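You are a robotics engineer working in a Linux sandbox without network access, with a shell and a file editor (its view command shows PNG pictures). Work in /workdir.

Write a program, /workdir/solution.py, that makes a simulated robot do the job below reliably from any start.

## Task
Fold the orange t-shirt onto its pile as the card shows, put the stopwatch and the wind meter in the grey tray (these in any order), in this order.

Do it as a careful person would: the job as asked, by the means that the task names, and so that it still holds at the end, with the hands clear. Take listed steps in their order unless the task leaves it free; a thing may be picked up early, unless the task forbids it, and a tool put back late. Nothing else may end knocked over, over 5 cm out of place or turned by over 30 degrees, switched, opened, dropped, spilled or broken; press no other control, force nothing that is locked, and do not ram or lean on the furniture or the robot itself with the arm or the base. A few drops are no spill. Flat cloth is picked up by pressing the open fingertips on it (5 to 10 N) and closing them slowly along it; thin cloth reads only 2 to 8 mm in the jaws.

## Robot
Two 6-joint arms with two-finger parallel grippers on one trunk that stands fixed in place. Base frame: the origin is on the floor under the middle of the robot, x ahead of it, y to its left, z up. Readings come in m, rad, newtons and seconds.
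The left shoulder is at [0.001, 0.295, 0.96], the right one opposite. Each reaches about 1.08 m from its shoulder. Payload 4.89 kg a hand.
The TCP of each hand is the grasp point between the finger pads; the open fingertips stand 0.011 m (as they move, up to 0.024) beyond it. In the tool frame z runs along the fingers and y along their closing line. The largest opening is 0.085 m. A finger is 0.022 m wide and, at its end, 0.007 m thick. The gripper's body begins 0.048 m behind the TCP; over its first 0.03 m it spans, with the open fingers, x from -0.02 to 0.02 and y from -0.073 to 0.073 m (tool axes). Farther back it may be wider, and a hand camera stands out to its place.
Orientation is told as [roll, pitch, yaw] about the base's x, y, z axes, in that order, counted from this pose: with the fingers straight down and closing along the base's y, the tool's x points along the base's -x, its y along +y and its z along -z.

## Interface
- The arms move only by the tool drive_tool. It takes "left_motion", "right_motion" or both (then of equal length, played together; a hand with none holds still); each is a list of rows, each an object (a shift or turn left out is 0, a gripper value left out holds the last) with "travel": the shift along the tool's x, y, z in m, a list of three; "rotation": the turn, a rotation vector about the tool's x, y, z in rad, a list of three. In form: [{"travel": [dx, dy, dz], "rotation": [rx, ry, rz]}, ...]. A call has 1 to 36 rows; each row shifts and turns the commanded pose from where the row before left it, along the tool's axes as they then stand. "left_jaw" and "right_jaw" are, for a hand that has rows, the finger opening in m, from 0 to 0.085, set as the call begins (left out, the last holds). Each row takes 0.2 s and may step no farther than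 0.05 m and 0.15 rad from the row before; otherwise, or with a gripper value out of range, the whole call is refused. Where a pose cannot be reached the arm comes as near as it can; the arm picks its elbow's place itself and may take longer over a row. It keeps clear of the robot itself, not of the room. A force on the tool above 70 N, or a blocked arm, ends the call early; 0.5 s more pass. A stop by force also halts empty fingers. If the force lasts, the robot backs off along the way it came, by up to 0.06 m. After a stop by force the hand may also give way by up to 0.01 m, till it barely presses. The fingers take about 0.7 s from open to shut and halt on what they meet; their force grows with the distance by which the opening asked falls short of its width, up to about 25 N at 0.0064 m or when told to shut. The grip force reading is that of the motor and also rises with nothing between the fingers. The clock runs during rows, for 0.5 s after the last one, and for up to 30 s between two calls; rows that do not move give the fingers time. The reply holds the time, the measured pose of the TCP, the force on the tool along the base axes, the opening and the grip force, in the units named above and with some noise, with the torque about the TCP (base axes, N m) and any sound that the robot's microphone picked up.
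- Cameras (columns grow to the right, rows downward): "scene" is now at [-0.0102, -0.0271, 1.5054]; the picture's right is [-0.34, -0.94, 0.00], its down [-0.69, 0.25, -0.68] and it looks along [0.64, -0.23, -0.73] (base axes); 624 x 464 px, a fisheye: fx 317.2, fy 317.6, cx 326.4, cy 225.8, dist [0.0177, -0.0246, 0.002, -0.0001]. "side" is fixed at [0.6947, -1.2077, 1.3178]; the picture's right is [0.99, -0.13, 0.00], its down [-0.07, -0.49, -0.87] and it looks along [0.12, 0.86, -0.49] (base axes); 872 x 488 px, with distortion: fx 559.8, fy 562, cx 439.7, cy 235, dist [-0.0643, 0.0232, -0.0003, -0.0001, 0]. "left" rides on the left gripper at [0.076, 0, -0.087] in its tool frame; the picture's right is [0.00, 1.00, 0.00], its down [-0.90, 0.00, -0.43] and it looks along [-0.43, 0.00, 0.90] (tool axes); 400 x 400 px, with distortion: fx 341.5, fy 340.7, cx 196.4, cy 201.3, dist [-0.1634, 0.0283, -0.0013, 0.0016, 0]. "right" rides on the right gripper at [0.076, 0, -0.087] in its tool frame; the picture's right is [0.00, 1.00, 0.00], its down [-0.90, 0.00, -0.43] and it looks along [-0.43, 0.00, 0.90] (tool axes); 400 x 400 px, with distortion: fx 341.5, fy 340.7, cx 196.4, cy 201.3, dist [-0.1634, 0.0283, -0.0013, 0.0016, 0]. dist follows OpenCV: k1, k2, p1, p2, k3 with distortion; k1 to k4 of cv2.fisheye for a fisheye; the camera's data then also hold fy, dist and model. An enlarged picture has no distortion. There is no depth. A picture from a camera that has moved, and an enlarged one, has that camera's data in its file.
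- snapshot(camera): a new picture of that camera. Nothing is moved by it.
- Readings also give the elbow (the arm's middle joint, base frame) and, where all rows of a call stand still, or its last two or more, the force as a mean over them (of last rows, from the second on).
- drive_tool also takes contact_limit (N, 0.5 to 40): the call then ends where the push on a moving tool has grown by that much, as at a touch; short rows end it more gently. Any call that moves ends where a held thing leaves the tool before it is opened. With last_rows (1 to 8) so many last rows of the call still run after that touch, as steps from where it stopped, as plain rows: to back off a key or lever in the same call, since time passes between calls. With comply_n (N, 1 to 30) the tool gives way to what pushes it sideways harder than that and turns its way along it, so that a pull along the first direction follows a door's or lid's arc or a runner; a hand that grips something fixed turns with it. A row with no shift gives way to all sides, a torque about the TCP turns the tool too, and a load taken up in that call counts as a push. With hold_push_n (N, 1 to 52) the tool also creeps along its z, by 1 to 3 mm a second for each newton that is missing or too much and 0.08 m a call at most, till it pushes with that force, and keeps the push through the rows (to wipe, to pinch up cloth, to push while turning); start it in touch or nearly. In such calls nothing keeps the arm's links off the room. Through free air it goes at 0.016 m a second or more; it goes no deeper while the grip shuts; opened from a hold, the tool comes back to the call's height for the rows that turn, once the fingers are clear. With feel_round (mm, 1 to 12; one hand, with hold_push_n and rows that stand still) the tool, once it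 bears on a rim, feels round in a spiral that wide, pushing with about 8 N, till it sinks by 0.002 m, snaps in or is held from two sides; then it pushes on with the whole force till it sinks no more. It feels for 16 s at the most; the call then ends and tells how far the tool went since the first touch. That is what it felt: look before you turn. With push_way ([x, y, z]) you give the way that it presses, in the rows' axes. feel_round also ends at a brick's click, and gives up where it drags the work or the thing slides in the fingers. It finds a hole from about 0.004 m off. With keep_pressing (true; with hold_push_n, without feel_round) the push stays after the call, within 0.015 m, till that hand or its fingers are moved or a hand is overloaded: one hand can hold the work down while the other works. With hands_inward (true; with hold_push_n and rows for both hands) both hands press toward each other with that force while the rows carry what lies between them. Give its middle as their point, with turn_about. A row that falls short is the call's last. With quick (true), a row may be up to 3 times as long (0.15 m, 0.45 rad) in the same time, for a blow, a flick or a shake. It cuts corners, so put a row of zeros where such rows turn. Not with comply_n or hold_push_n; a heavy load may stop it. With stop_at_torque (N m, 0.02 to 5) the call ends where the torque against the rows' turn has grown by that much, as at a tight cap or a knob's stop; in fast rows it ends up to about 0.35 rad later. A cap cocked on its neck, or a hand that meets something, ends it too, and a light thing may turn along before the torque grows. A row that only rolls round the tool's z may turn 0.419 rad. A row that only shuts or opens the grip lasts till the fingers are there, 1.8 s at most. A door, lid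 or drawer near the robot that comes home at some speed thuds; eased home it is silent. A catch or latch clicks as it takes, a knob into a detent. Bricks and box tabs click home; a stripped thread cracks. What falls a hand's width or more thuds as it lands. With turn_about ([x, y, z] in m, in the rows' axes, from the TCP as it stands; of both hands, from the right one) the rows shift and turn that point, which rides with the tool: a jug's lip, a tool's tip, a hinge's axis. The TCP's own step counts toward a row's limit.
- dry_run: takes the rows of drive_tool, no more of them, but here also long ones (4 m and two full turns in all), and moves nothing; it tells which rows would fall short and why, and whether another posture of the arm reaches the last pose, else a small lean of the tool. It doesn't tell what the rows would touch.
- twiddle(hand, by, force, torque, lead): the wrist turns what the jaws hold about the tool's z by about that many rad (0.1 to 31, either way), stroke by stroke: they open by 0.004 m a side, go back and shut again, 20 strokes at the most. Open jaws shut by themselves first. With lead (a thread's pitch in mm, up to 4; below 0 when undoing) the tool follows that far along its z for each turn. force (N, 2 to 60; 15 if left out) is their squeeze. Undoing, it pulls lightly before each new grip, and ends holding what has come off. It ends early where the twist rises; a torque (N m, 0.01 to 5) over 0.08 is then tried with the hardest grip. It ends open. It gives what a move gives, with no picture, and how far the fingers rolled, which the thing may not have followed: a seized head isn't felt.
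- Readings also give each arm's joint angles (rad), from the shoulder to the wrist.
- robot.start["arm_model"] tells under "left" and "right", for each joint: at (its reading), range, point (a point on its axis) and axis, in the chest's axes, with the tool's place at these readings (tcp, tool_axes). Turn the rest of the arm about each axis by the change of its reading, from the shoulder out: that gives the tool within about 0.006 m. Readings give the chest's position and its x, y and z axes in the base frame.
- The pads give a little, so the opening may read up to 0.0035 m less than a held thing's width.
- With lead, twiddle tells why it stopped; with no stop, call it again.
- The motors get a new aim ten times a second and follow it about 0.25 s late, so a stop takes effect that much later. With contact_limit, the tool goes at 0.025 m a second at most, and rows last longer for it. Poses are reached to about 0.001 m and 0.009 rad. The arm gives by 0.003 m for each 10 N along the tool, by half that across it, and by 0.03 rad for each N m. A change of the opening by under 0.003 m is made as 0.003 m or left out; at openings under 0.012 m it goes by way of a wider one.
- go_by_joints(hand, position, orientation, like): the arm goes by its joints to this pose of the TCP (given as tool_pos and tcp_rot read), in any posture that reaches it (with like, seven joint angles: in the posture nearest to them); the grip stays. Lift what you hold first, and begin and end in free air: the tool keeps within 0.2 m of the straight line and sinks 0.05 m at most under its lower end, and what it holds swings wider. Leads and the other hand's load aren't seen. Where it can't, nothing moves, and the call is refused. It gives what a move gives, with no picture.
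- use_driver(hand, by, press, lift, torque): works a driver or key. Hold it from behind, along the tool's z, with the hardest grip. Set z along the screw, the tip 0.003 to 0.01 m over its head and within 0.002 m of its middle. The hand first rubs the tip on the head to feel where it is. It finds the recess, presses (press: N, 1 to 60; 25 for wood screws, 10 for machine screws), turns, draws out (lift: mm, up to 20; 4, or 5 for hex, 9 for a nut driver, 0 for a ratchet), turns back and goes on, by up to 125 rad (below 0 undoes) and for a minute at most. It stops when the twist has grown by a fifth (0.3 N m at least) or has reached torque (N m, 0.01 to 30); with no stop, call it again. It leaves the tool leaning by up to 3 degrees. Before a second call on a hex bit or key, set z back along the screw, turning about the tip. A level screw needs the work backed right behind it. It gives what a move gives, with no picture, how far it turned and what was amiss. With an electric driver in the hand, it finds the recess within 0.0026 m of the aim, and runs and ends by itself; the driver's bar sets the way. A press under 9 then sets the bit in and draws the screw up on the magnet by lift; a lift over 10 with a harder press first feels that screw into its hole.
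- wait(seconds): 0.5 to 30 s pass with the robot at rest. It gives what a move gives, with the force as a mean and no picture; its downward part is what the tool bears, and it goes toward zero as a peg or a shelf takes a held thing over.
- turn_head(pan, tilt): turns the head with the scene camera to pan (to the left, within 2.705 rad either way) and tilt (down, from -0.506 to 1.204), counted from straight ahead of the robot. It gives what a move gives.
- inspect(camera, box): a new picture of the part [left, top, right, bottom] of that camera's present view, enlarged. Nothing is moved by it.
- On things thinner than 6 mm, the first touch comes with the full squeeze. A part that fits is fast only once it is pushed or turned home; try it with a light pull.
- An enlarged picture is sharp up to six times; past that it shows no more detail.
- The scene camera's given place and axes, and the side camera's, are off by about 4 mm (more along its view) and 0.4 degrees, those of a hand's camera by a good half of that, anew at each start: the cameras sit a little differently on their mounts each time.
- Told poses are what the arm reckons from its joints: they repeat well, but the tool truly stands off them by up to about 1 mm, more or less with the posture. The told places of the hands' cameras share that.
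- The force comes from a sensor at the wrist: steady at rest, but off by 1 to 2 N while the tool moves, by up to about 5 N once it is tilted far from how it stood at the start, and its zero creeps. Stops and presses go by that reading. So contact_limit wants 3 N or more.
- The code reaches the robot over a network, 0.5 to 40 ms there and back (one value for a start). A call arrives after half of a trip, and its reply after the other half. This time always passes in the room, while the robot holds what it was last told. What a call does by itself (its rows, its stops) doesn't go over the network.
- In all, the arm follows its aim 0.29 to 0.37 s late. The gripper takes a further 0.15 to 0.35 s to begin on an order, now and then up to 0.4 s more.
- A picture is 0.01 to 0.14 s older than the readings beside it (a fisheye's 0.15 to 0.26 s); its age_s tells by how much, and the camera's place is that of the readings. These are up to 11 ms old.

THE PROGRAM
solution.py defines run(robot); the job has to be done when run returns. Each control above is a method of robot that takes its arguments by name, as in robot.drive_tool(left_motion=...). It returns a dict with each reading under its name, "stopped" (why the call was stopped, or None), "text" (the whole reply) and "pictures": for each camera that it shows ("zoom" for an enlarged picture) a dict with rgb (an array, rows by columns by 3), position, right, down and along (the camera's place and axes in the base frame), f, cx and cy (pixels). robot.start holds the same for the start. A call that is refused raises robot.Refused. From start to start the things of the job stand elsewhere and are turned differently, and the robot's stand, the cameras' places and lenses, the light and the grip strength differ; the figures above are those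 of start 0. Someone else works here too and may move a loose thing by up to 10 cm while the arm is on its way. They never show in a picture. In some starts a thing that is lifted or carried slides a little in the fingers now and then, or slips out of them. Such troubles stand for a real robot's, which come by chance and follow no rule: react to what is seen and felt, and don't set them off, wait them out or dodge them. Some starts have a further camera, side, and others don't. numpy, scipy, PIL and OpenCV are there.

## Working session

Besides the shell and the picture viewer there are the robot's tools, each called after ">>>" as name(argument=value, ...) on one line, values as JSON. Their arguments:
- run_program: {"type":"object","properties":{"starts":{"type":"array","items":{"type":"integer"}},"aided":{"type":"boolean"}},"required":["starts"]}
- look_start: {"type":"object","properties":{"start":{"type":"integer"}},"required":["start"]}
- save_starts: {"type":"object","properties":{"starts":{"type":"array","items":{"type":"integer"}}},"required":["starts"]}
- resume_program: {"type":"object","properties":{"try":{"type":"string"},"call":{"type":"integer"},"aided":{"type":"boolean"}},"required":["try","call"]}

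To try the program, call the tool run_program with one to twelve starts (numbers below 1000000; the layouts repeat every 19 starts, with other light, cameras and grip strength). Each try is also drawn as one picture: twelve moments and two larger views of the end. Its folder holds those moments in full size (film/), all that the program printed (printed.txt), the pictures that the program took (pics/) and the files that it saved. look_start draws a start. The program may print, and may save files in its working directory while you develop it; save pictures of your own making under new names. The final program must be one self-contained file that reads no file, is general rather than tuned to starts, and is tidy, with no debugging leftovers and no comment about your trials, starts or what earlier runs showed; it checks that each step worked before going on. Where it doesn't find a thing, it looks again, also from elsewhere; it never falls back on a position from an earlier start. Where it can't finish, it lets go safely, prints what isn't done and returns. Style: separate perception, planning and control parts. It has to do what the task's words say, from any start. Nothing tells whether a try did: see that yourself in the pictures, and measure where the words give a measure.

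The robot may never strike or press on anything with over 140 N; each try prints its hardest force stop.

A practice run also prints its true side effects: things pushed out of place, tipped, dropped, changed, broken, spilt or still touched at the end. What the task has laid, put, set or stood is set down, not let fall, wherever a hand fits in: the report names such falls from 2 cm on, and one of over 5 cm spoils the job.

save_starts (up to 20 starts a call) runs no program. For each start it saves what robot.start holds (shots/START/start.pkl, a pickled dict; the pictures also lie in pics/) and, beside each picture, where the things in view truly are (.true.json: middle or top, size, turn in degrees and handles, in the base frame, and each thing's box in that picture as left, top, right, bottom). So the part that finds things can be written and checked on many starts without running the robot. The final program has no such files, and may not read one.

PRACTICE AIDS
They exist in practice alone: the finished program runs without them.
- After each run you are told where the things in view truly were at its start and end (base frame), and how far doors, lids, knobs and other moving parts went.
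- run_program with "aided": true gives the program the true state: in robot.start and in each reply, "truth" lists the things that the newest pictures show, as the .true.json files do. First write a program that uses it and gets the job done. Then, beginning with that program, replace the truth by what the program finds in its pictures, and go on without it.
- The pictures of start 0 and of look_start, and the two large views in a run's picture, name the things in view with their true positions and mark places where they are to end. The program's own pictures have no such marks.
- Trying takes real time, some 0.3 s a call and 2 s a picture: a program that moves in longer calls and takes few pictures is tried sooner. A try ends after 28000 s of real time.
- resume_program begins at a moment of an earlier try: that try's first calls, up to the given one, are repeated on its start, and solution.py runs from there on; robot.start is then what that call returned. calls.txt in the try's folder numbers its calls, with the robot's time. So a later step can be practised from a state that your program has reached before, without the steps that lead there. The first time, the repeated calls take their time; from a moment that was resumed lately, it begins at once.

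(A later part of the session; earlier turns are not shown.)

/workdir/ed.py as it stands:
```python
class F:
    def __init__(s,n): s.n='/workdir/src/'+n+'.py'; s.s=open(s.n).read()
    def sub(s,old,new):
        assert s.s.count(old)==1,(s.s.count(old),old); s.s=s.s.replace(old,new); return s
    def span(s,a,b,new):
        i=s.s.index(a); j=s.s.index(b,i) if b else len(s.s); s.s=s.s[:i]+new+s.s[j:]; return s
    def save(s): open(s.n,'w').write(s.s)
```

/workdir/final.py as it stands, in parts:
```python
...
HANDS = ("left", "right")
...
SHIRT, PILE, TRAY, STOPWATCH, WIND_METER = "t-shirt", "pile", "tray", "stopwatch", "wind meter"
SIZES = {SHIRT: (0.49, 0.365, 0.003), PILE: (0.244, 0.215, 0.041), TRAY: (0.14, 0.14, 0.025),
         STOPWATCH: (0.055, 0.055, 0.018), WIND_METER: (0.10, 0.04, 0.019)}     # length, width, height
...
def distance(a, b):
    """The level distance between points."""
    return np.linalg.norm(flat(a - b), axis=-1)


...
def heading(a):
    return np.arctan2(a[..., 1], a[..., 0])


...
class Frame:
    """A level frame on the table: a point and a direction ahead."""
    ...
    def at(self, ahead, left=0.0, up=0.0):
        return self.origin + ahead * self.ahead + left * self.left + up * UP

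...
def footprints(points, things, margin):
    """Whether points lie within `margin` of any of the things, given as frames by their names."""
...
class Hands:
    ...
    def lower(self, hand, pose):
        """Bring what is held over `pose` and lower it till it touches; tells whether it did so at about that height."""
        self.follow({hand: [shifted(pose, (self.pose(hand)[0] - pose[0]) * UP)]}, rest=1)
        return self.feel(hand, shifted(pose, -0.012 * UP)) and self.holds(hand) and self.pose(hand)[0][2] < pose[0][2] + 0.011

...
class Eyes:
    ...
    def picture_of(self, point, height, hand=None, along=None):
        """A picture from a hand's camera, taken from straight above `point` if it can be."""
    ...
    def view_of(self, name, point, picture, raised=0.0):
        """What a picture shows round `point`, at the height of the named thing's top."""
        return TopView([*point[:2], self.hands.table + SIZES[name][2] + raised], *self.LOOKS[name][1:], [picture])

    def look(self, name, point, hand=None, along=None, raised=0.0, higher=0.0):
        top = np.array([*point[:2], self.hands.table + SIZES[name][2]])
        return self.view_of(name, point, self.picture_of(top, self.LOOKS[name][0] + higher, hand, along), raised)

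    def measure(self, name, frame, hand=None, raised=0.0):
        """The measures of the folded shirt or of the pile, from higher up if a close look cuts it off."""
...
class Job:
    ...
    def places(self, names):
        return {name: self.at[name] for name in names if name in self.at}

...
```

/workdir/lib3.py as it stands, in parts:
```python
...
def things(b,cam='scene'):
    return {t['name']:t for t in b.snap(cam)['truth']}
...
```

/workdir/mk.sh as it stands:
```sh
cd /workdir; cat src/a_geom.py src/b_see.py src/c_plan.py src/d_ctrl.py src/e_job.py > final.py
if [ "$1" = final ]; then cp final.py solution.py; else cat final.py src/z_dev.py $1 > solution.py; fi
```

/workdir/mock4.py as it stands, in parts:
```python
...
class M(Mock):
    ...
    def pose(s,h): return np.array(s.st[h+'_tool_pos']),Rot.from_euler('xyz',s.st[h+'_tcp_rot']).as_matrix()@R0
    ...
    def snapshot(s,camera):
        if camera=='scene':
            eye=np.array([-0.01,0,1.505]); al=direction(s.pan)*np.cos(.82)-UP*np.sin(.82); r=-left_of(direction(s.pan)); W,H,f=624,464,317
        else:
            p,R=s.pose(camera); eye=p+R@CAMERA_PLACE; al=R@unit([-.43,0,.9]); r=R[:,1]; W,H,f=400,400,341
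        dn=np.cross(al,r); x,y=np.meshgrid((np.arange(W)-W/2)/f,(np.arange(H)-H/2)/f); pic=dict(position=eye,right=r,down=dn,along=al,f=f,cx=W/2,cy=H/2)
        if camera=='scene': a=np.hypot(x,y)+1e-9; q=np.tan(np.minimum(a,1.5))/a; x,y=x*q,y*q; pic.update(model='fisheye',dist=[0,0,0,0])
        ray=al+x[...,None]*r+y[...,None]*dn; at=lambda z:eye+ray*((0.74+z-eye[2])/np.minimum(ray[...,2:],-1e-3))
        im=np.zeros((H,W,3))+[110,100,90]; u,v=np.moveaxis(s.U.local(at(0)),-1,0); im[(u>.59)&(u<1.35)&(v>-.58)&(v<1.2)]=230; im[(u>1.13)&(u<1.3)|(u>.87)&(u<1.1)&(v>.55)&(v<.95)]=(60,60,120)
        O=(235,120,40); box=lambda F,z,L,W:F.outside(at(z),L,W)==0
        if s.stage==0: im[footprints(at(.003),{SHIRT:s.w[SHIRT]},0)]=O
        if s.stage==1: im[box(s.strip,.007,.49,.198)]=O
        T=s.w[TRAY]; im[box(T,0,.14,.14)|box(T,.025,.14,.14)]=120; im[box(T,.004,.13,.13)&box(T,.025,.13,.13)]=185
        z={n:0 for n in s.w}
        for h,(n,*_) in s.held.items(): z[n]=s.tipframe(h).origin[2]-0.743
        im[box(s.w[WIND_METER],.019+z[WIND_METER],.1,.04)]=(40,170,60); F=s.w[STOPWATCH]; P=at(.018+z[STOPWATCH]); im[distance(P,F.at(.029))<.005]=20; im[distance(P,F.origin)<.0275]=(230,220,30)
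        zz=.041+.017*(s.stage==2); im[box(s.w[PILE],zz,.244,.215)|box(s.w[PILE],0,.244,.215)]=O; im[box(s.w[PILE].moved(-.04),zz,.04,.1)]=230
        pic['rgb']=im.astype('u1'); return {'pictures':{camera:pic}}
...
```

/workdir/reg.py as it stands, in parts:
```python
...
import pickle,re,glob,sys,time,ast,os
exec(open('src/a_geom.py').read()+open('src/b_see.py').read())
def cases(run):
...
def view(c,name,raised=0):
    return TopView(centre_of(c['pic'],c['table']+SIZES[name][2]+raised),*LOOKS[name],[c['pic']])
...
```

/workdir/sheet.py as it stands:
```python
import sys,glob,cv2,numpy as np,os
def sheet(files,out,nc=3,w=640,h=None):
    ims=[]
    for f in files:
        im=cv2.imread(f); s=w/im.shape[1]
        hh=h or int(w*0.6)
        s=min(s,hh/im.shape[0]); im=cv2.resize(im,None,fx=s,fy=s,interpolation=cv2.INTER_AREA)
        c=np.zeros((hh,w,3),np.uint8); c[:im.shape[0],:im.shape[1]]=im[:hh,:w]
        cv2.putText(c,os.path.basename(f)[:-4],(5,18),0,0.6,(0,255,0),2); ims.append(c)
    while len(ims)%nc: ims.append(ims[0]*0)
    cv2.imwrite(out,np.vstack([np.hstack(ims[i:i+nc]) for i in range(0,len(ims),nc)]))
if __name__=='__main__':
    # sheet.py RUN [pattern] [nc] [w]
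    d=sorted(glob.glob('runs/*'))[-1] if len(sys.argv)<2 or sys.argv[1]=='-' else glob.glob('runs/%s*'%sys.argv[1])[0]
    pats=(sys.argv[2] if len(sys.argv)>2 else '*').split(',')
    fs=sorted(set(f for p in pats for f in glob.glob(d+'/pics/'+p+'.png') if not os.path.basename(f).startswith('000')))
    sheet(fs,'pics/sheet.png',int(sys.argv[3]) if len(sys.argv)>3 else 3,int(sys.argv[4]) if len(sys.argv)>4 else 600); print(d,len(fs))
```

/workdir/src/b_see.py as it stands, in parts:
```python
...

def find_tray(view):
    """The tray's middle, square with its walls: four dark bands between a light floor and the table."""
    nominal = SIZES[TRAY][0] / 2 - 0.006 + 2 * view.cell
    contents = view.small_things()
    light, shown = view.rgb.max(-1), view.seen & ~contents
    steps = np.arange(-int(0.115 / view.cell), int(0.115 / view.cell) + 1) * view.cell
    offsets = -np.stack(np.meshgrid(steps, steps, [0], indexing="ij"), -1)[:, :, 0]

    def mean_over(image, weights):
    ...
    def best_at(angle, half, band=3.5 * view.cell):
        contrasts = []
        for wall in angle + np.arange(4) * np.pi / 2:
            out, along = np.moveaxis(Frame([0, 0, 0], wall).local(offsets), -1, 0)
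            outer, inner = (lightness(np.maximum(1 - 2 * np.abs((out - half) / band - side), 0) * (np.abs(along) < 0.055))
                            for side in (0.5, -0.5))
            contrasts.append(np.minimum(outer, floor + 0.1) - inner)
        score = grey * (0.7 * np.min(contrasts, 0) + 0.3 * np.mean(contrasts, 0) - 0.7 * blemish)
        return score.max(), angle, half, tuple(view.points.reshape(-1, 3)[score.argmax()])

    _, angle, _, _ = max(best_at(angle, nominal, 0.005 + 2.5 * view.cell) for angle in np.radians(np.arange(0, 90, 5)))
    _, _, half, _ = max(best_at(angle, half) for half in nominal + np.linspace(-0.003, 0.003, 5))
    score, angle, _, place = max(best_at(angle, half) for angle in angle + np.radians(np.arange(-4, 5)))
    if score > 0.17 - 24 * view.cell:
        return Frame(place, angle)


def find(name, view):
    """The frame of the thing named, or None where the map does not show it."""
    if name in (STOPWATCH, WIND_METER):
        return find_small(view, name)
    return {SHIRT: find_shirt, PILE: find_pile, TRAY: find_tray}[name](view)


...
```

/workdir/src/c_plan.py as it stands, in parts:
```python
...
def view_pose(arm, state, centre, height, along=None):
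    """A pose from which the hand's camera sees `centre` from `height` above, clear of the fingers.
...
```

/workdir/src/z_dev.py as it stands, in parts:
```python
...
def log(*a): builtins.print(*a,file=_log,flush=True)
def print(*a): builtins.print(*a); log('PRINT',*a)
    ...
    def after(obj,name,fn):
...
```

```bash
cd /workdir && cat > /tmp/e5.py <<'EOF'
from ed import F
f=F('b_see')
f.sub('''def place_in_hand(''','''def mount_error(pictures, places):
    """How far a camera sits off its told place, to its right and down, from where two pictures show the same thing."""
    effects = []
    for picture, place in zip(pictures, places):
        sight, shifts = place - picture["position"], np.array([picture["right"], picture["down"]])
        effects.append((shifts - np.outer(shifts[:, 2], sight / sight[2])).T)
    return np.linalg.lstsq(effects[0] - effects[1], places[1] - places[0], rcond=0.1)[0]


def place_in_hand(''')
f.save()
f=F('c_plan')
f.sub("initial=0.014)","initial=0.03)")
f.sub('''"""How high a small thing is carried at each point: just off the table, and just over the things it passes."""''',
      '''"""How high a small thing is carried at each point: low, but clear of all it passes even if it slides in the fingers."""''')
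f.sub('''    return np.min(lanes, 0)
''','''    return np.where(footprints(points, {SHIRT: shirt}, 0.01), 0.0, np.min(lanes, 0))
''')
f.span('''def view_pose(''','''    yaw, lean, pitch = (a.ravel()''','''def view_pose(arm, state, centre, height, yaws=None):
    """A pose from which the hand's camera sees `centre` from `height` above, clear of the fingers.

    The hand is turned to one of the `yaws`, if any are named. The pose is given after a measure of how awkward it is.
    """
    if yaws is None:
        yaws = heading(centre - arm.base) + np.radians(np.arange(-90, 91, 15))
''')
f.save()
f=F('d_ctrl')
f.sub('''        """Bring what is held over `pose` and lower it till it touches; tells whether it did so at about that height."""''',
      '''        """Bring what is held over `pose` and lower it till it touches; tells whether it did, within `early` of that height."""''')
f.sub("def lower(self, hand, pose):","def lower(self, hand, pose, early):")
f.sub("self.pose(hand)[0][2] < pose[0][2] + 0.011","self.pose(hand)[0][2] < pose[0][2] + early")
f.sub('''        self.map = None

''','''        self.map = None
        self.mounts = collections.defaultdict(lambda: np.zeros(2))      # each camera's error, once it has been measured

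''')
f.sub('''        picture["arms"] = ''','''        picture["position"] = picture["position"] + self.mounts[camera] @ [picture["right"], picture["down"]]
        picture["arms"] = ''')
f.sub('''    def picture_of(self, point, height, hand=None, along=None):''','''    def picture_of(self, point, height, hand=None, yaws=None):''')
f.sub("point, height, along) for h, arm","point, height, yaws) for h, arm")
f.span('''    def look(self, name''','''    def measure(''','''    def look(self, name, point, hand=None, along=None, raised=0.0, higher=0.0):
        """A close view of a thing at `point`; with `along`, the picture's rows run that way."""
        top = np.array([*point[:2], self.hands.table + SIZES[name][2]])
        yaws = None if along is None else heading(along) + np.radians([-100, -90, -80, 80, 90, 100])
        return self.view_of(name, point, self.picture_of(top, self.LOOKS[name][0] + higher, hand, yaws), raised)

    def calibrate(self, hand, things):
        """Measure how a hand's camera sits on its mount, by looking at a near thing from opposite sides."""
        base = self.arms[hand].base
        for name in sorted(things, key=lambda name: distance(things[name].origin, base)):
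            top = things[name].at(0, 0, SIZES[name][2])
            pictures = [self.picture_of(top, 0.45, hand, heading(top - base) + side * np.radians([70, 80, 90])) for side in (1, -1)]
            frames = [find(name, self.view_of(name, top, picture)) for picture in pictures]
            if all(frames) and distance(frames[0].origin, frames[1].origin) < 0.028:
                self.mounts[hand] += mount_error(pictures, [frame.origin for frame in frames])
                return

''')
f.save()
f=F('e_job')
f.sub('''        """Find all the things, and the table's height."""''','''        """Find all the things, the table's height and the errors of the hands' cameras."""''')
f.sub('''for name, f in self.at.items()}
''','''for name, f in self.at.items()}
        for hand in HANDS:
            self.eyes.calibrate(hand, self.places((STOPWATCH, WIND_METER, TRAY)))
''')
f.sub("hands.lower(hand, last):","hands.lower(hand, last, 0.011 if tray else 0.03):")
f.save()
f=F('z_dev')
f.sub("    after(Eyes,'snapshot'","    after(Eyes,'calibrate',lambda r,a,t:log('MOUNT',a[1],(1000*a[0].mounts[a[1]]).round(1)))\n    after(Eyes,'snapshot'")
f.save()
EOF
PYTHONPATH=. python3 /tmp/e5.py && sh mk.sh && python3 - <<'EOF'
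s=open('mock4.py').read()
s=s.replace("        if camera=='scene': a=np.hypot","        if camera!='scene': pic['position']=list(eye-np.array({'left':[.004,-.006],'right':[-.005,.002]}[camera])@[r,dn])\n        if camera=='scene': a=np.hypot")
open('mock4.py','w').write(s)
EOF
export OMP_NUM_THREADS=1 OPENBLAS_NUM_THREADS=1; (SLIP=0.1 python3 mock4.py 8 & SLIP=0.1 python3 mock4.py 5; wait;  python3 mock4.py 11 & python3 mock4.py 6; wait) 2>&1 | tail -20; grep -h WARN /tmp/m/{8,5,11,6}/log.txt; grep -h -A12 Traceback /tmp/m/{8,5,11,6}/log.txt | head -40; for k in 8 5 11 6; do sed -n '/^TABLE/,/^LAYOUT/p' /tmp/m/$k/log.txt | cut -c1-150 | grep -v ^plan; done
```

```text
WORLD 8 {'pile': ([0.976, 0.412, 1], [0.976, 0.412, 1]), 'tray': ([0.726, 0.359, -4], [0.726, 0.359, -4]), 'stopwatch': ([0.757, -0.246, -1], [0.728, 0.377, 86]), 'wind meter': ([0.712, -0.356, 146], [0.719, 0.33, 176])} t 495 cpu 85
WORLD 5 {'pile': ([0.973, 0.411, 1], [0.973, 0.41, 1]), 'tray': ([0.715, 0.337, 7], [0.715, 0.337, 7]), 'stopwatch': ([0.793, -0.245, -171], [0.717, 0.319, -83]), 'wind meter': ([0.92, -0.365, -95], [0.706, 0.366, -173])} t 448 cpu 86
Stopped because the tray is not to be found
Not done: folding the t-shirt onto its pile; putting the wind meter in the tray; putting the stopwatch in the tray
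WORLD 11 {'pile': ([0.976, 0.412, 1], [0.976, 0.412, 1]), 'tray': ([0.689, 0.327, 0], [0.689, 0.327, 0]), 'stopwatch': ([0.861, -0.399, 66], [0.861, -0.399, 66]), 'wind meter': ([0.767, -0.36, -92], [0.767, -0.36, -92])} t 48 cpu 59
WORLD 6 {'pile': ([0.974, 0.41, 1], [0.975, 0.412, -2]), 'tray': ([0.718, 0.33, 2], [0.718, 0.33, 2]), 'stopwatch': ([0.825, -0.267, 36], [0.72, 0.293, 92]), 'wind meter': ([0.696, -0.265, -178], [0.712, 0.359, -178])} t 380 cpu 73
TABLE 0.7400
travel<picture_of t=48.6 r=16 |l [0.34, 0.701, 1.111] F[0.0, 0.0, 0.0] op 0.0850 g 0 |r [0.212, -0.811, 1.16] F[0.0, 0.0, 0.0] op 0.0850 g 0 
travel<picture_of t=53.7 r=16 |l [0.389, 0.641, 1.111] F[0.0, 0.0, 0.0] op 0.0850 g 0 |r [0.212, -0.811, 1.16] F[0.0, 0.0, 0.0] op 0.0850 g 0 
FOUND tray [0.732, 0.362, 1]  m_07
FOUND tray None  m_08
travel<picture_of t=59.0 r=23 |l [0.819, 0.292, 1.104] F[0.0, 0.0, 0.0] op 0.0850 g 0 |r [0.212, -0.811, 1.16] F[0.0, 0.0, 0.0] op 0.0850 g 0 
travel<picture_of t=64.1 r=24 |l [0.803, 0.216, 1.104] F[0.0, 0.0, 0.0] op 0.0850 g 0 |r [0.212, -0.811, 1.16] F[0.0, 0.0, 0.0] op 0.0850 g 0 
FOUND stopwatch [0.764, -0.249, 0]  m_09
FOUND stopwatch [0.75, -0.248, -1]  m_10
MOUNT left [ 4.2 -5.9]
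travel<picture_of t=71.8 r=24 |l [0.22, 0.808, 1.159] F[0.0, 0.0, 0.0] op 0.0850 g 0 |r [0.722, 0.089, 1.11] F[0.0, 0.0, 0.0] op 0.0850 g 0 
travel<picture_of t=72.9 r=24 |l [0.212, 0.812, 1.16] F[0.0, 0.0, 0.0] op 0.0850 g 0 |r [0.743, 0.126, 1.109] F[0.0, 0.0, 0.0] op 0.0850 g 0 
travel<picture_of t=80.0 r=24 |l [0.212, 0.812, 1.16] F[0.0, 0.0, 0.0] op 0.0850 g 0 |r [0.791, 0.06, 1.109] F[0.0, 0.0, 0.0] op 0.0850 g 0 
FOUND wind meter [0.707, -0.357, -34]  m_11
FOUND wind meter [0.718, -0.355, -34]  m_12
MOUNT right [-5.   2.1]
LAYOUT [0.792, -0.208, 60] -1 right [0.706, 0.221, 91] ('left', 'right') cpu 8
TABLE 0.7400
travel<picture_of t=53.4 r=15 |l [0.736, 0.129, 1.111] F[0.0, 0.0, 0.0] op 0.0850 g 0 |r [0.212, -0.812, 1.16] F[0.0, 0.0, 0.0] op 0.0850 g 0 
travel<picture_of t=58.5 r=15 |l [0.702, 0.06, 1.111] F[0.0, 0.0, 0.0] op 0.0850 g 0 |r [0.212, -0.812, 1.16] F[0.0, 0.0, 0.0] op 0.0850 g 0 
FOUND tray [0.722, 0.338, 11]  m_07
FOUND tray None  m_08
travel<picture_of t=63.6 r=22 |l [0.654, -0.314, 1.122] F[0.0, 0.0, 0.0] op 0.0850 g 0 |r [0.212, -0.812, 1.16] F[0.0, 0.0, 0.0] op 0.0850 g 0 
travel<picture_of t=70.7 r=23 |l [0.65, -0.318, 1.122] F[0.0, 0.0, 0.0] op 0.0850 g 0 |r [0.212, -0.812, 1.16] F[0.0, 0.0, 0.0] op 0.0850 g 0 
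FOUND stopwatch [0.801, -0.245, -172]  m_09
FOUND stopwatch [0.785, -0.246, -171]  m_10
MOUNT left [ 4.  -6.1]
travel<picture_of t=78.4 r=23 |l [0.264, 0.785, 1.158] F[0.0, 0.0, 0.0] op 0.0850 g 0 |r [0.726, -0.49, 1.108] F[0.0, 0.0, 0.0] op 0.0850 g 0 
travel<picture_of t=79.7 r=23 |l [0.212, 0.811, 1.16] F[0.0, 0.0, 0.0] op 0.0850 g 0 |r [0.801, -0.442, 1.104] F[0.0, 0.0, 0.0] op 0.0850 g 0 
travel<picture_of t=84.8 r=23 |l [0.212, 0.812, 1.16] F[0.0, 0.0, 0.0] op 0.0850 g 0 |r [0.794, -0.519, 1.104] F[0.0, 0.0, 0.0] op 0.0850 g 0 
FOUND stopwatch [0.788, -0.245, -171]  m_11
FOUND stopwatch [0.797, -0.242, -171]  m_12
MOUNT right [-4.8  1.9]
LAYOUT [0.854, 0.035, 0] -1 left [0.788, 0.403, 1] ('right', 'left') cpu 13
TABLE 0.7400
travel<picture_of t=52.0 r=15 |l [0.736, 0.025, 1.111] F[0.0, 0.0, 0.0] op 0.0850 g 0 |r [0.212, -0.812, 1.16] F[0.0, 0.0, 0.0] op 0.0850 g 0 
travel<picture_of t=57.1 r=15 |l [0.692, -0.043, 1.111] F[0.0, 0.0, 0.0] op 0.0850 g 0 |r [0.212, -0.812, 1.16] F[0.0, 0.0, 0.0] op 0.0850 g 0 
FOUND tray None  m_07
FOUND tray [0.712, 0.326, 6]  m_08
travel<picture_of t=62.2 r=23 |l [0.621, -0.341, 1.121] F[0.0, 0.0, 0.0] op 0.0850 g 0 |r [0.212, -0.812, 1.16] F[0.0, 0.0, 0.0] op 0.0850 g 0 
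travel<picture_of t=69.3 r=23 |l [0.52, -0.4, 1.124] F[0.0, 0.0, 0.0] op 0.0850 g 0 |r [0.212, -0.812, 1.16] F[0.0, 0.0, 0.0] op 0.0850 g 0 
FOUND wind meter [0.704, -0.266, 2]  m_09
FOUND wind meter [0.689, -0.264, 2]  m_10
MOUNT left [ 4.  -5.9]
travel<picture_of t=77.0 r=23 |l [0.268, 0.782, 1.157] F[0.0, 0.0, 0.0] op 0.0850 g 0 |r [0.656, -0.592, 1.109] F[0.0, 0.0, 0.0] op 0.0850 g 0 
travel<picture_of t=78.3 r=23 |l [0.212, 0.811, 1.16] F[0.0, 0.0, 0.0] op 0.0850 g 0 |r [0.712, -0.564, 1.105] F[0.0, 0.0, 0.0] op 0.0850 g 0 
travel<picture_of t=83.4 r=24 |l [0.212, 0.811, 1.16] F[0.0, 0.0, 0.0] op 0.0850 g 0 |r [0.691, -0.638, 1.105] F[0.0, 0.0, 0.0] op 0.0850 g 0 
FOUND wind meter [0.691, -0.264, 2]  m_11
FOUND wind meter [0.701, -0.262, 2]  m_12
MOUNT right [-4.9  2.1]
LAYOUT [0.854, 0.14, 0] 1 left [0.848, 0.404, 1] ('right', 'left') cpu 11
```

```bash
cd /workdir && grep -E "^(FOUND|GLIMPSE)" /tmp/m/11/log.txt | tail -12; cat > /tmp/ts.py <<'EOF'
import os; os.environ['OMP_NUM_THREADS']='1'
import sys
exec(open('reg.py').read())
src=open('src/b_see.py').read(); i=src.index('def find_tray'); j=src.index('def find(')
exec(src[i:j].replace("    if score > 0.17 - 24 * view.cell:\n        return Frame(place, angle)","    return score"))
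for run in sorted(glob.glob('runs/035_*')+glob.glob('runs/034_*'))[int(sys.argv[1])::2]:
    pics,cs=cases(run); S=[]
    for c in cs:
        if c['line'].startswith('FOUND tray ['): S.append(find_tray(view(c,TRAY)))
    print(run[5:],np.round(sorted(S),2),flush=True)
EOF
(python3 /tmp/ts.py 0 & python3 /tmp/ts.py 1; wait); python3 -c "
from sheet import sheet
sheet(['/tmp/m/5/m_07_tray.png','/tmp/m/5/m_08_tray.png','runs/035_start112/m_05_tray.png','runs/035_start125/m_05_tray.png'],'pics/sheet.png',4,300,300)"
```

```text
GLIMPSE pile None cpu 0.0
GLIMPSE pile [0.937, 0.396] cpu 0.0
FOUND pile [0.972, 0.406, 1]  m_04
GLIMPSE tray [0.681, 0.322] cpu 7.6
FOUND tray None  m_05
GLIMPSE tray None cpu 3.6
FOUND tray None  m_06
GLIMPSE tray None cpu 3.3
GLIMPSE tray None cpu 7.9
GLIMPSE tray None cpu 7.9
GLIMPSE tray None cpu 7.5
GLIMPSE tray None cpu 7.8
034_start101 [0.28 0.3  0.31 0.32 0.35 0.36 0.36 0.38]
034_start100 [0.3  0.3  0.32 0.32 0.32 0.36 0.38 0.41]
034_start102 [0.27 0.28 0.29 0.3  0.31 0.31 0.33 0.34]
034_start103 [0.29 0.29 0.29 0.31 0.31 0.31 0.32 0.33 0.34 0.34 0.34]
034_start104 [0.28 0.29 0.3  0.31 0.31 0.33 0.33 0.33]
034_start105 [0.28 0.28 0.33 0.33 0.34 0.34 0.34 0.35 0.35]
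034_start106 [0.29 0.3  0.3  0.3  0.31 0.31 0.35 0.35 0.36 0.37]
034_start107 [0.25 0.26 0.27 0.27 0.28 0.28 0.29 0.31 0.33]
034_start108 [0.29 0.31 0.31 0.31 0.31 0.32 0.32 0.33 0.36 0.36]
034_start109 [0.3  0.3  0.31 0.32 0.33 0.33 0.34 0.35 0.36]
034_start110 [0.25 0.26 0.28 0.28 0.29 0.29 0.3  0.31 0.31]
034_start111 [0.24 0.26 0.27 0.27 0.27 0.29 0.3  0.31]
035_start112 [0.35 0.37 0.37 0.37 0.38 0.38 0.4  0.42]
035_start113 [0.35 0.36 0.37 0.37 0.37 0.37 0.38 0.41]
035_start114 [0.26 0.29 0.29 0.31 0.31 0.32 0.32 0.33]
035_start115 [0.24 0.27 0.28 0.29 0.3  0.3  0.32 0.34]
035_start116 [0.3  0.32 0.33 0.34 0.34 0.36 0.37 0.38]
035_start117 [0.27 0.27 0.29 0.3  0.31 0.32 0.32 0.34]
035_start118 [0.26 0.3  0.31 0.33 0.33 0.34 0.34 0.35 0.35]
035_start122 [0.25 0.28 0.3  0.31]
035_start127 [0.25 0.28 0.28 0.29 0.3  0.3  0.3  0.31 0.31 0.32 0.32]
035_start125 [0.27 0.27 0.28 0.28 0.28 0.29 0.3  0.3  0.3  0.33 0.33 0.34]
035_start141 [0.29 0.3  0.3  0.3  0.3  0.31 0.31 0.32 0.32 0.33]
035_start46 [0.26 0.27 0.27 0.29 0.3  0.32 0.32 0.33 0.33 0.33 0.35]
```

View /workdir/pics/sheet.png

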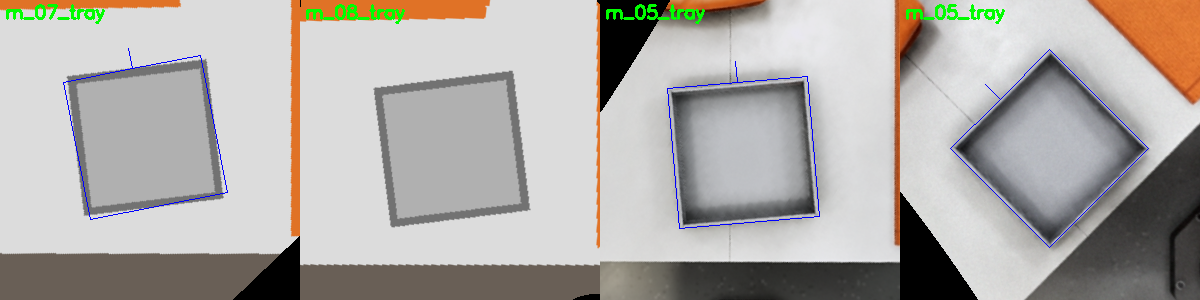

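```bash
cd /workdir && python3 - <<'EOF'
s=open('mock4.py').read()
old="im[box(T,0,.14,.14)|box(T,.025,.14,.14)]=120; im[box(T,.004,.13,.13)&box(T,.025,.13,.13)]=185"
assert old in s
s=s.replace(old,"im[box(T,0,.14,.14)|box(T,.025,.14,.14)]=165; im[box(T,.025,.132,.132)]=70; im[box(T,.004,.118,.118)&box(T,.025,.132,.132)]=185")
open('mock4.py','w').write(s)
EOF
export OMP_NUM_THREADS=1 OPENBLAS_NUM_THREADS=1; (python3 mock4.py 11 & python3 mock4.py 13; wait) 2>&1 | tail -20; grep -h -E "WARN|MOUNT" /tmp/m/{13,11}/log.txt
```

```text
Stopped because the arms are in each other's way
Not done: folding the t-shirt onto its pile; putting the wind meter in the tray; putting the stopwatch in the tray
WORLD 13 {'pile': ([0.977, 0.41, 1], [0.977, 0.41, 1]), 'tray': ([0.701, 0.314, 2], [0.701, 0.314, 2]), 'stopwatch': ([0.83, -0.232, -20], [0.83, -0.232, -20]), 'wind meter': ([0.891, -0.337, 85], [0.891, -0.337, 85])} t 61 cpu 20
WORLD 11 {'pile': ([0.976, 0.412, 1], [0.977, 0.411, -2]), 'tray': ([0.689, 0.327, 0], [0.689, 0.327, 0]), 'stopwatch': ([0.861, -0.399, 66], [0.689, 0.346, 90]), 'wind meter': ([0.767, -0.36, -92], [0.684, 0.298, 180])} t 468 cpu 71
MOUNT left [ 3.9 -5.9]
MOUNT left [ 4.2 -6.3]
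MOUNT right [-5.  2.]
```

>>> run_program(starts=[122,125,127,144,146,160,163,165,29,117,44,119], aided=true)

```text
start 122: the program ran to its end; ended at 680 s after 247 calls; force stops 0; side effects: none; picture: runs/036_start122/film.png
truly, at the start (base frame, m): orange t-shirt middle [0.706, 0.523, 0.742], its own corners (two of the hem, then the upper outer ends) [[0.394, 0.468, 0.742], [0.652, 0.21, 0.743], [0.99, 0.418, 0.743], [0.602, 0.806, 0.743]], the middle of its top edge [0.865, 0.681, 0.742], 100% lying open; stopwatch middle [0.801, 0.263, 0.749], turned -46.0 degrees; grey tray top [0.351, 0.669, 0.744], turned -49.0 degrees; wind meter middle [0.847, 0.154, 0.749], turned 101.0 degrees; spare servo pack middle [0.445, -0.361, 0.74], turned 39.0 degrees; open day tray middle [0.351, 0.669, 0.752], turned -49.0 degrees; spare receiver pack middle [0.537, -0.269, 0.74], turned 50.0 degrees; folded orange t-shirt middle [0.49, 0.882, 0.771], turned -44.0 degrees; folded orange t-shirt middle [0.493, 0.891, 0.75], turned -46.0 degrees
truly, at the end (base frame, m): orange t-shirt middle [0.487, 0.871, 0.795], its own corners (two of the hem, then the upper outer ends) [[0.515, 0.975, 0.786], [0.575, 0.878, 0.786], [0.533, 0.94, 0.788], [0.522, 0.898, 0.787]], the middle of its top edge [0.576, 0.963, 0.773], 29% lying open; stopwatch middle [0.336, 0.687, 0.753], turned 42.0 degrees; grey tray top [0.352, 0.67, 0.744], turned -49.0 degrees; wind meter middle [0.371, 0.646, 0.753], turned 131.0 degrees
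truly, parts that move: blue tool box lid turns from 0 (shut) to 100 (open) degrees: -0 at the start, -0 to -0 on the way, -0 at the end; blue tool box latch turns from 0 (shut) to 80 (open) degrees: -0 at the start, -0 to -0 on the way, -0 at the end

start 125: the program ran to its end; ended at 692 s after 259 calls; force stops 0; side effects: none; picture: runs/036_start125/film.png
truly, at the start (base frame, m): orange t-shirt middle [0.706, 0.523, 0.742], its own corners (two of the hem, then the upper outer ends) [[0.394, 0.468, 0.742], [0.652, 0.21, 0.743], [0.99, 0.418, 0.743], [0.602, 0.806, 0.743]], the middle of its top edge [0.865, 0.681, 0.742], 100% lying open; stopwatch middle [0.982, 0.229, 0.749], turned 21.0 degrees; grey tray top [0.347, 0.62, 0.744], turned -45.0 degrees; wind meter middle [0.889, 0.19, 0.749], turned -137.0 degrees; open day tray middle [0.347, 0.62, 0.752], turned -45.0 degrees; spare receiver pack middle [0.537, -0.269, 0.74], turned 50.0 degrees; folded orange t-shirt middle [0.49, 0.882, 0.771], turned -44.0 degrees; folded orange t-shirt middle [0.493, 0.891, 0.75], turned -46.0 degrees
truly, at the end (base frame, m): orange t-shirt middle [0.481, 0.881, 0.795], its own corners (two of the hem, then the upper outer ends) [[0.518, 0.974, 0.786], [0.574, 0.901, 0.788], [0.478, 0.951, 0.8], [0.542, 0.899, 0.788]], the middle of its top edge [0.569, 0.976, 0.775], 29% lying open; stopwatch middle [0.368, 0.6, 0.753], turned 17.0 degrees; grey tray top [0.347, 0.622, 0.744], turned -45.0 degrees; wind meter middle [0.324, 0.64, 0.753], turned 135.0 degrees
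truly, parts that move: blue tool box lid turns from 0 (shut) to 100 (open) degrees: -0 at the start, -0 to -0 on the way, -0 at the end

start 127: the program ran to its end; ended at 80 s after 29 calls; force stops 0; side effects: none; picture: runs/036_start127/film.png
truly, at the start (base frame, m): orange t-shirt middle [0.742, 0.487, 0.742], its own corners (two of the hem, then the upper outer ends) [[0.429, 0.433, 0.742], [0.687, 0.175, 0.743], [1.026, 0.383, 0.743], [0.637, 0.771, 0.743]], the middle of its top edge [0.9, 0.646, 0.742], 100% lying open; stopwatch middle [0.875, 0.29, 0.749], turned -65.0 degrees; grey tray top [0.398, 0.585, 0.744], turned -43.0 degrees; wind meter middle [0.992, 0.259, 0.749], turned 40.0 degrees; open day tray middle [0.398, 0.585, 0.752], turned -43.0 degrees; spare servo pack middle [0.481, -0.396, 0.74], turned 39.0 degrees; spare receiver pack middle [0.573, -0.304, 0.74], turned 50.0 degrees; folded orange t-shirt middle [0.525, 0.846, 0.771], turned -44.0 degrees; folded orange t-shirt middle [0.528, 0.856, 0.75], turned -46.0 degrees
truly, at the end (base frame, m): orange t-shirt middle [0.742, 0.487, 0.742], its own corners (two of the hem, then the upper outer ends) [[0.429, 0.433, 0.742], [0.687, 0.175, 0.743], [1.026, 0.383, 0.743], [0.637, 0.771, 0.743]], the middle of its top edge [0.9, 0.646, 0.742], 100% lying open; stopwatch middle [0.875, 0.29, 0.749], turned -65.0 degrees; grey tray top [0.398, 0.585, 0.744], turned -43.0 degrees; wind meter middle [0.992, 0.259, 0.749], turned 40.0 degrees
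truly, parts that move: blue tool box lid turns from 0 (shut) to 100 (open) degrees: -0 at the start, -0 to -0 on the way, -0 at the end
Stopped because the arms are in each other's way
Not done: folding the t-shirt onto its pile; putting the wind meter in the tray; putting the stopwatch in the tray

start 144: the program ran to its end; ended at 629 s after 232 calls; force stops 0; side effects: none; picture: runs/036_start144/film.png
truly, at the start (base frame, m): orange t-shirt middle [0.706, 0.523, 0.742], its own corners (two of the hem, then the upper outer ends) [[0.394, 0.468, 0.742], [0.652, 0.21, 0.743], [0.99, 0.418, 0.743], [0.602, 0.806, 0.743]], the middle of its top edge [0.865, 0.681, 0.742], 100% lying open; stopwatch middle [0.982, 0.229, 0.749], turned 21.0 degrees; grey tray top [0.347, 0.62, 0.744], turned -45.0 degrees; wind meter middle [0.889, 0.19, 0.749], turned -137.0 degrees; spare servo pack middle [0.445, -0.361, 0.74], turned 39.0 degrees; spare receiver pack middle [0.537, -0.269, 0.74], turned 50.0 degrees; open day tray middle [0.347, 0.62, 0.752], turned -45.0 degrees; leaflet middle [0.975, -0.34, 0.863], turned -45.0 degrees
truly, at the end (base frame, m): orange t-shirt middle [0.47, 0.89, 0.795], its own corners (two of the hem, then the upper outer ends) [[0.501, 0.991, 0.786], [0.564, 0.932, 0.788], [0.481, 0.961, 0.796], [0.493, 0.924, 0.786]], the middle of its top edge [0.548, 0.991, 0.774], 28% lying open; stopwatch middle [0.325, 0.642, 0.753], turned 40.0 degrees; grey tray top [0.346, 0.622, 0.744], turned -45.0 degrees; wind meter middle [0.365, 0.602, 0.753], turned 135.0 degrees
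truly, parts that move: blue tool box lid turns from 0 (shut) to 100 (open) degrees: -0 at the start, -0 to -0 on the way, -0 at the end

start 146: the program ran to its end; ended at 82 s after 29 calls; force stops 0; side effects: none; picture: runs/036_start146/film.png
truly, at the start (base frame, m): orange t-shirt middle [0.742, 0.487, 0.742], its own corners (two of the hem, then the upper outer ends) [[0.429, 0.433, 0.742], [0.687, 0.175, 0.743], [1.026, 0.383, 0.743], [0.637, 0.771, 0.743]], the middle of its top edge [0.9, 0.646, 0.742], 100% lying open; stopwatch middle [0.875, 0.29, 0.749], turned -65.0 degrees; grey tray top [0.398, 0.585, 0.744], turned -43.0 degrees; wind meter middle [0.992, 0.259, 0.749], turned 40.0 degrees; open day tray middle [0.398, 0.585, 0.752], turned -43.0 degrees; spare receiver pack middle [0.573, -0.304, 0.74], turned 50.0 degrees; folded orange t-shirt middle [0.525, 0.846, 0.771], turned -44.0 degrees; folded orange t-shirt middle [0.528, 0.856, 0.75], turned -46.0 degrees
truly, at the end (base frame, m): orange t-shirt middle [0.742, 0.487, 0.742], its own corners (two of the hem, then the upper outer ends) [[0.429, 0.433, 0.742], [0.687, 0.175, 0.743], [1.026, 0.383, 0.743], [0.637, 0.771, 0.743]], the middle of its top edge [0.9, 0.646, 0.742], 100% lying open; stopwatch middle [0.875, 0.29, 0.749], turned -65.0 degrees; grey tray top [0.398, 0.585, 0.744], turned -43.0 degrees; wind meter middle [0.992, 0.259, 0.749], turned 40.0 degrees
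truly, parts that move: blue tool box lid turns from 0 (shut) to 100 (open) degrees: -0 at the start, -0 to -0 on the way, -0 at the end
Stopped because the arms are in each other's way
Not done: folding the t-shirt onto its pile; putting the wind meter in the tray; putting the stopwatch in the tray

start 160: the program ran to its end; ended at 681 s after 251 calls; force stops 0; side effects: none; picture: runs/036_start160/film.png
truly, at the start (base frame, m): orange t-shirt middle [0.706, 0.523, 0.742], its own corners (two of the hem, then the upper outer ends) [[0.394, 0.468, 0.742], [0.652, 0.21, 0.743], [0.99, 0.418, 0.743], [0.602, 0.806, 0.743]], the middle of its top edge [0.865, 0.681, 0.742], 100% lying open; stopwatch middle [0.801, 0.263, 0.749], turned -46.0 degrees; grey tray top [0.351, 0.669, 0.744], turned -49.0 degrees; wind meter middle [0.847, 0.154, 0.749], turned 101.0 degrees; spare servo pack middle [0.445, -0.361, 0.74], turned 39.0 degrees; spare receiver pack middle [0.537, -0.269, 0.74], turned 50.0 degrees; open day tray middle [0.351, 0.669, 0.752], turned -49.0 degrees; leaflet middle [0.975, -0.34, 0.863], turned -45.0 degrees; folded orange t-shirt middle [0.49, 0.882, 0.771], turned -44.0 degrees
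truly, at the end (base frame, m): orange t-shirt middle [0.492, 0.872, 0.794], its own corners (two of the hem, then the upper outer ends) [[0.541, 0.966, 0.785], [0.592, 0.897, 0.786], [0.526, 0.939, 0.795], [0.511, 0.908, 0.787]], the middle of its top edge [0.58, 0.962, 0.773], 29% lying open; stopwatch middle [0.336, 0.689, 0.753], turned 40.0 degrees; grey tray top [0.353, 0.668, 0.744], turned -49.0 degrees; wind meter middle [0.372, 0.645, 0.753], turned 131.0 degrees
truly, parts that move: blue tool box lid turns from 0 (shut) to 100 (open) degrees: -0 at the start, -0 to -0 on the way, -0 at the end

start 163: the program ran to its end; ended at 604 s after 217 calls; force stops 0; side effects: none; picture: runs/036_start163/film.png
truly, at the start (base frame, m): orange t-shirt middle [0.706, 0.523, 0.742], its own corners (two of the hem, then the upper outer ends) [[0.394, 0.468, 0.742], [0.652, 0.21, 0.743], [0.99, 0.418, 0.743], [0.602, 0.806, 0.743]], the middle of its top edge [0.865, 0.681, 0.742], 100% lying open; stopwatch middle [0.982, 0.229, 0.749], turned 21.0 degrees; grey tray top [0.347, 0.62, 0.744], turned -45.0 degrees; wind meter middle [0.889, 0.19, 0.749], turned -137.0 degrees; spare servo pack middle [0.445, -0.361, 0.74], turned 39.0 degrees; open day tray middle [0.347, 0.62, 0.752], turned -45.0 degrees; spare receiver pack middle [0.537, -0.269, 0.74], turned 50.0 degrees
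truly, at the end (base frame, m): orange t-shirt middle [0.481, 0.875, 0.796], its own corners (two of the hem, then the upper outer ends) [[0.517, 0.951, 0.788], [0.56, 0.886, 0.792], [0.507, 0.941, 0.801], [0.529, 0.914, 0.789]], the middle of its top edge [0.575, 0.965, 0.774], 28% lying open; stopwatch middle [0.328, 0.639, 0.753], turned 45.0 degrees; grey tray top [0.347, 0.62, 0.744], turned -45.0 degrees; wind meter middle [0.366, 0.597, 0.753], turned 135.0 degrees
truly, parts that move: blue tool box lid turns from 0 (shut) to 100 (open) degrees: -0 at the start, -0 to -0 on the way, -0 at the end; blue tool box latch turns from 0 (shut) to 80 (open) degrees: -0 at the start, -0 to -0 on the way, -0 at the end

start 165: the program ran to its end; ended at 82 s after 29 calls; force stops 0; side effects: none; picture: runs/036_start165/film.png
truly, at the start (base frame, m): orange t-shirt middle [0.742, 0.487, 0.742], its own corners (two of the hem, then the upper outer ends) [[0.429, 0.433, 0.742], [0.687, 0.175, 0.743], [1.026, 0.383, 0.743], [0.637, 0.771, 0.743]], the middle of its top edge [0.9, 0.646, 0.742], 100% lying open; stopwatch middle [0.875, 0.29, 0.749], turned -65.0 degrees; grey tray top [0.398, 0.585, 0.744], turned -43.0 degrees; wind meter middle [0.992, 0.259, 0.749], turned 40.0 degrees; open day tray middle [0.398, 0.585, 0.752], turned -43.0 degrees; folded orange t-shirt middle [0.525, 0.846, 0.771], turned -44.0 degrees; folded orange t-shirt middle [0.528, 0.856, 0.75], turned -46.0 degrees
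truly, at the end (base frame, m): orange t-shirt middle [0.742, 0.487, 0.742], its own corners (two of the hem, then the upper outer ends) [[0.429, 0.433, 0.742], [0.687, 0.175, 0.743], [1.026, 0.383, 0.743], [0.637, 0.771, 0.743]], the middle of its top edge [0.9, 0.646, 0.742], 100% lying open; stopwatch middle [0.875, 0.29, 0.749], turned -65.0 degrees; grey tray top [0.398, 0.585, 0.744], turned -43.0 degrees; wind meter middle [0.992, 0.259, 0.749], turned 40.0 degrees
truly, parts that move: blue tool box lid turns from 0 (shut) to 100 (open) degrees: -0 at the start, -0 to -0 on the way, -0 at the end
Stopped because the arms are in each other's way
Not done: folding the t-shirt onto its pile; putting the wind meter in the tray; putting the stopwatch in the tray

start 29: the program ran to its end; ended at 447 s after 160 calls; force stops 0; side effects: none; picture: runs/036_start29/film.png
truly, at the start (base frame, m): orange t-shirt middle [0.869, -0.28, 0.742], its own corners (two of the hem, then the upper outer ends) [[0.609, -0.097, 0.742], [0.61, -0.462, 0.743], [0.996, -0.554, 0.743], [0.996, -0.005, 0.743]], the middle of its top edge [1.093, -0.28, 0.742], 100% lying open; stopwatch middle [0.796, -0.565, 0.749], turned -108.0 degrees; grey tray top [0.733, 0.056, 0.744], turned -102.0 degrees; wind meter middle [0.689, -0.679, 0.749], turned -102.0 degrees; spare receiver pack middle [0.19, -0.72, 0.74], turned 5.0 degrees; open day tray middle [0.733, 0.056, 0.752], turned -102.0 degrees; spare servo pack middle [0.06, -0.72, 0.74], turned -6.0 degrees
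truly, at the end (base frame, m): orange t-shirt middle [0.952, 0.146, 0.796], its own corners (two of the hem, then the upper outer ends) [[1.014, 0.153, 0.783], [1.023, 0.139, 0.783], [1.011, 0.186, 0.805], [1.015, 0.159, 0.785]], the middle of its top edge [1.096, 0.162, 0.764], 29% lying open; stopwatch middle [0.729, 0.027, 0.753], turned 163.0 degrees; grey tray top [0.734, 0.055, 0.744], turned -101.0 degrees; wind meter middle [0.738, 0.083, 0.753], turned -101.0 degrees; spare receiver pack middle [0.19, -0.72, 0.74], turned 5.0 degrees
truly, parts that move: blue tool box lid turns from 0 (shut) to 100 (open) degrees: -0 at the start, -0 to -0 on the way, -0 at the end

start 117: the program ran to its end; ended at 466 s after 162 calls; force stops 0; side effects: none; picture: runs/036_start117/film.png
truly, at the start (base frame, m): orange t-shirt middle [0.869, -0.23, 0.742], its own corners (two of the hem, then the upper outer ends) [[0.609, -0.047, 0.742], [0.609, -0.412, 0.743], [0.996, -0.504, 0.743], [0.996, 0.045, 0.743]], the middle of its top edge [1.093, -0.23, 0.742], 100% lying open; stopwatch middle [0.833, -0.492, 0.749], turned -64.0 degrees; grey tray top [0.709, 0.115, 0.744], turned -72.0 degrees; wind meter middle [0.894, -0.649, 0.749], turned 110.0 degrees; spare receiver pack middle [0.19, -0.67, 0.74], turned 5.0 degrees; open day tray middle [0.709, 0.115, 0.752], turned -72.0 degrees; spare servo pack middle [0.06, -0.67, 0.74], turned -6.0 degrees; leaflet middle [0.449, -1.03, 0.863], turned -90.0 degrees
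truly, at the end (base frame, m): orange t-shirt middle [0.961, 0.185, 0.795], its own corners (two of the hem, then the upper outer ends) [[1.066, 0.258, 0.785], [1.043, 0.168, 0.79], [1.03, 0.223, 0.8], [1.021, 0.176, 0.79]], the middle of its top edge [1.083, 0.192, 0.774], 29% lying open; stopwatch middle [0.722, 0.088, 0.753], turned 20.0 degrees; grey tray top [0.711, 0.116, 0.744], turned -72.0 degrees; wind meter middle [0.701, 0.143, 0.753], turned 108.0 degrees; spare receiver pack middle [0.19, -0.67, 0.74], turned 5.0 degrees
truly, parts that move: blue tool box lid turns from 0 (shut) to 100 (open) degrees: -0 at the start, -0 to -0 on the way, -0 at the end

start 44: the program ran to its end; ended at 452 s after 161 calls; force stops 0; side effects: none; picture: runs/036_start44/film.png
truly, at the start (base frame, m): orange t-shirt middle [0.869, -0.33, 0.742], its own corners (two of the hem, then the upper outer ends) [[0.609, -0.147, 0.742], [0.61, -0.512, 0.743], [0.996, -0.604, 0.743], [0.996, -0.055, 0.743]], the middle of its top edge [1.093, -0.33, 0.742], 100% lying open; stopwatch middle [0.822, -0.599, 0.749], turned -54.0 degrees; grey tray top [0.715, -0.002, 0.744], turned -88.0 degrees; wind meter middle [0.693, -0.597, 0.749], turned 92.0 degrees; open day tray middle [0.715, -0.002, 0.752], turned -88.0 degrees
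truly, at the end (base frame, m): orange t-shirt middle [0.948, 0.084, 0.794], its own corners (two of the hem, then the upper outer ends) [[1.049, 0.134, 0.784], [1.028, 0.056, 0.789], [0.992, 0.078, 0.786], [1.007, 0.029, 0.8]], the middle of its top edge [1.079, 0.084, 0.78], 28% lying open; stopwatch middle [0.716, -0.031, 0.753], turned 3.0 degrees; grey tray top [0.715, -0.003, 0.744], turned -88.0 degrees; wind meter middle [0.715, 0.026, 0.753], turned 92.0 degrees; spare receiver pack middle [0.19, -0.77, 0.74], turned 5.0 degrees
truly, parts that move: blue tool box lid turns from 0 (shut) to 100 (open) degrees: -0 at the start, -0 to -0 on the way, -0 at the end

start 119: the program ran to its end; ended at 545 s after 197 calls; force stops 0; side effects: none; picture: runs/036_start119/film.png
truly, at the start (base frame, m): orange t-shirt middle [0.869, -0.23, 0.742], its own corners (two of the hem, then the upper outer ends) [[0.609, -0.047, 0.742], [0.609, -0.412, 0.743], [0.996, -0.504, 0.743], [0.996, 0.045, 0.743]], the middle of its top edge [1.093, -0.23, 0.742], 100% lying open; stopwatch middle [0.789, -0.478, 0.749], turned 99.0 degrees; grey tray top [0.712, 0.105, 0.744], turned -83.0 degrees; wind meter middle [0.916, -0.598, 0.749], turned 175.0 degrees; open day tray middle [0.712, 0.105, 0.752], turned -83.0 degrees; spare receiver pack middle [0.19, -0.67, 0.74], turned 5.0 degrees
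truly, at the end (base frame, m): orange t-shirt middle [0.949, 0.193, 0.795], its own corners (two of the hem, then the upper outer ends) [[1.028, 0.235, 0.786], [1.021, 0.189, 0.794], [0.998, 0.251, 0.796], [1.006, 0.225, 0.79]], the middle of its top edge [1.081, 0.201, 0.78], 28% lying open; stopwatch middle [0.716, 0.082, 0.753], turned 10.0 degrees; grey tray top [0.712, 0.108, 0.744], turned -83.0 degrees; wind meter middle [0.708, 0.136, 0.753], turned 97.0 degrees; spare receiver pack middle [0.19, -0.67, 0.74], turned 5.0 degrees
truly, parts that move: blue tool box lid turns from 0 (shut) to 100 (open) degrees: -0 at the start, -0 to -0 on the way, -0 at the end
```

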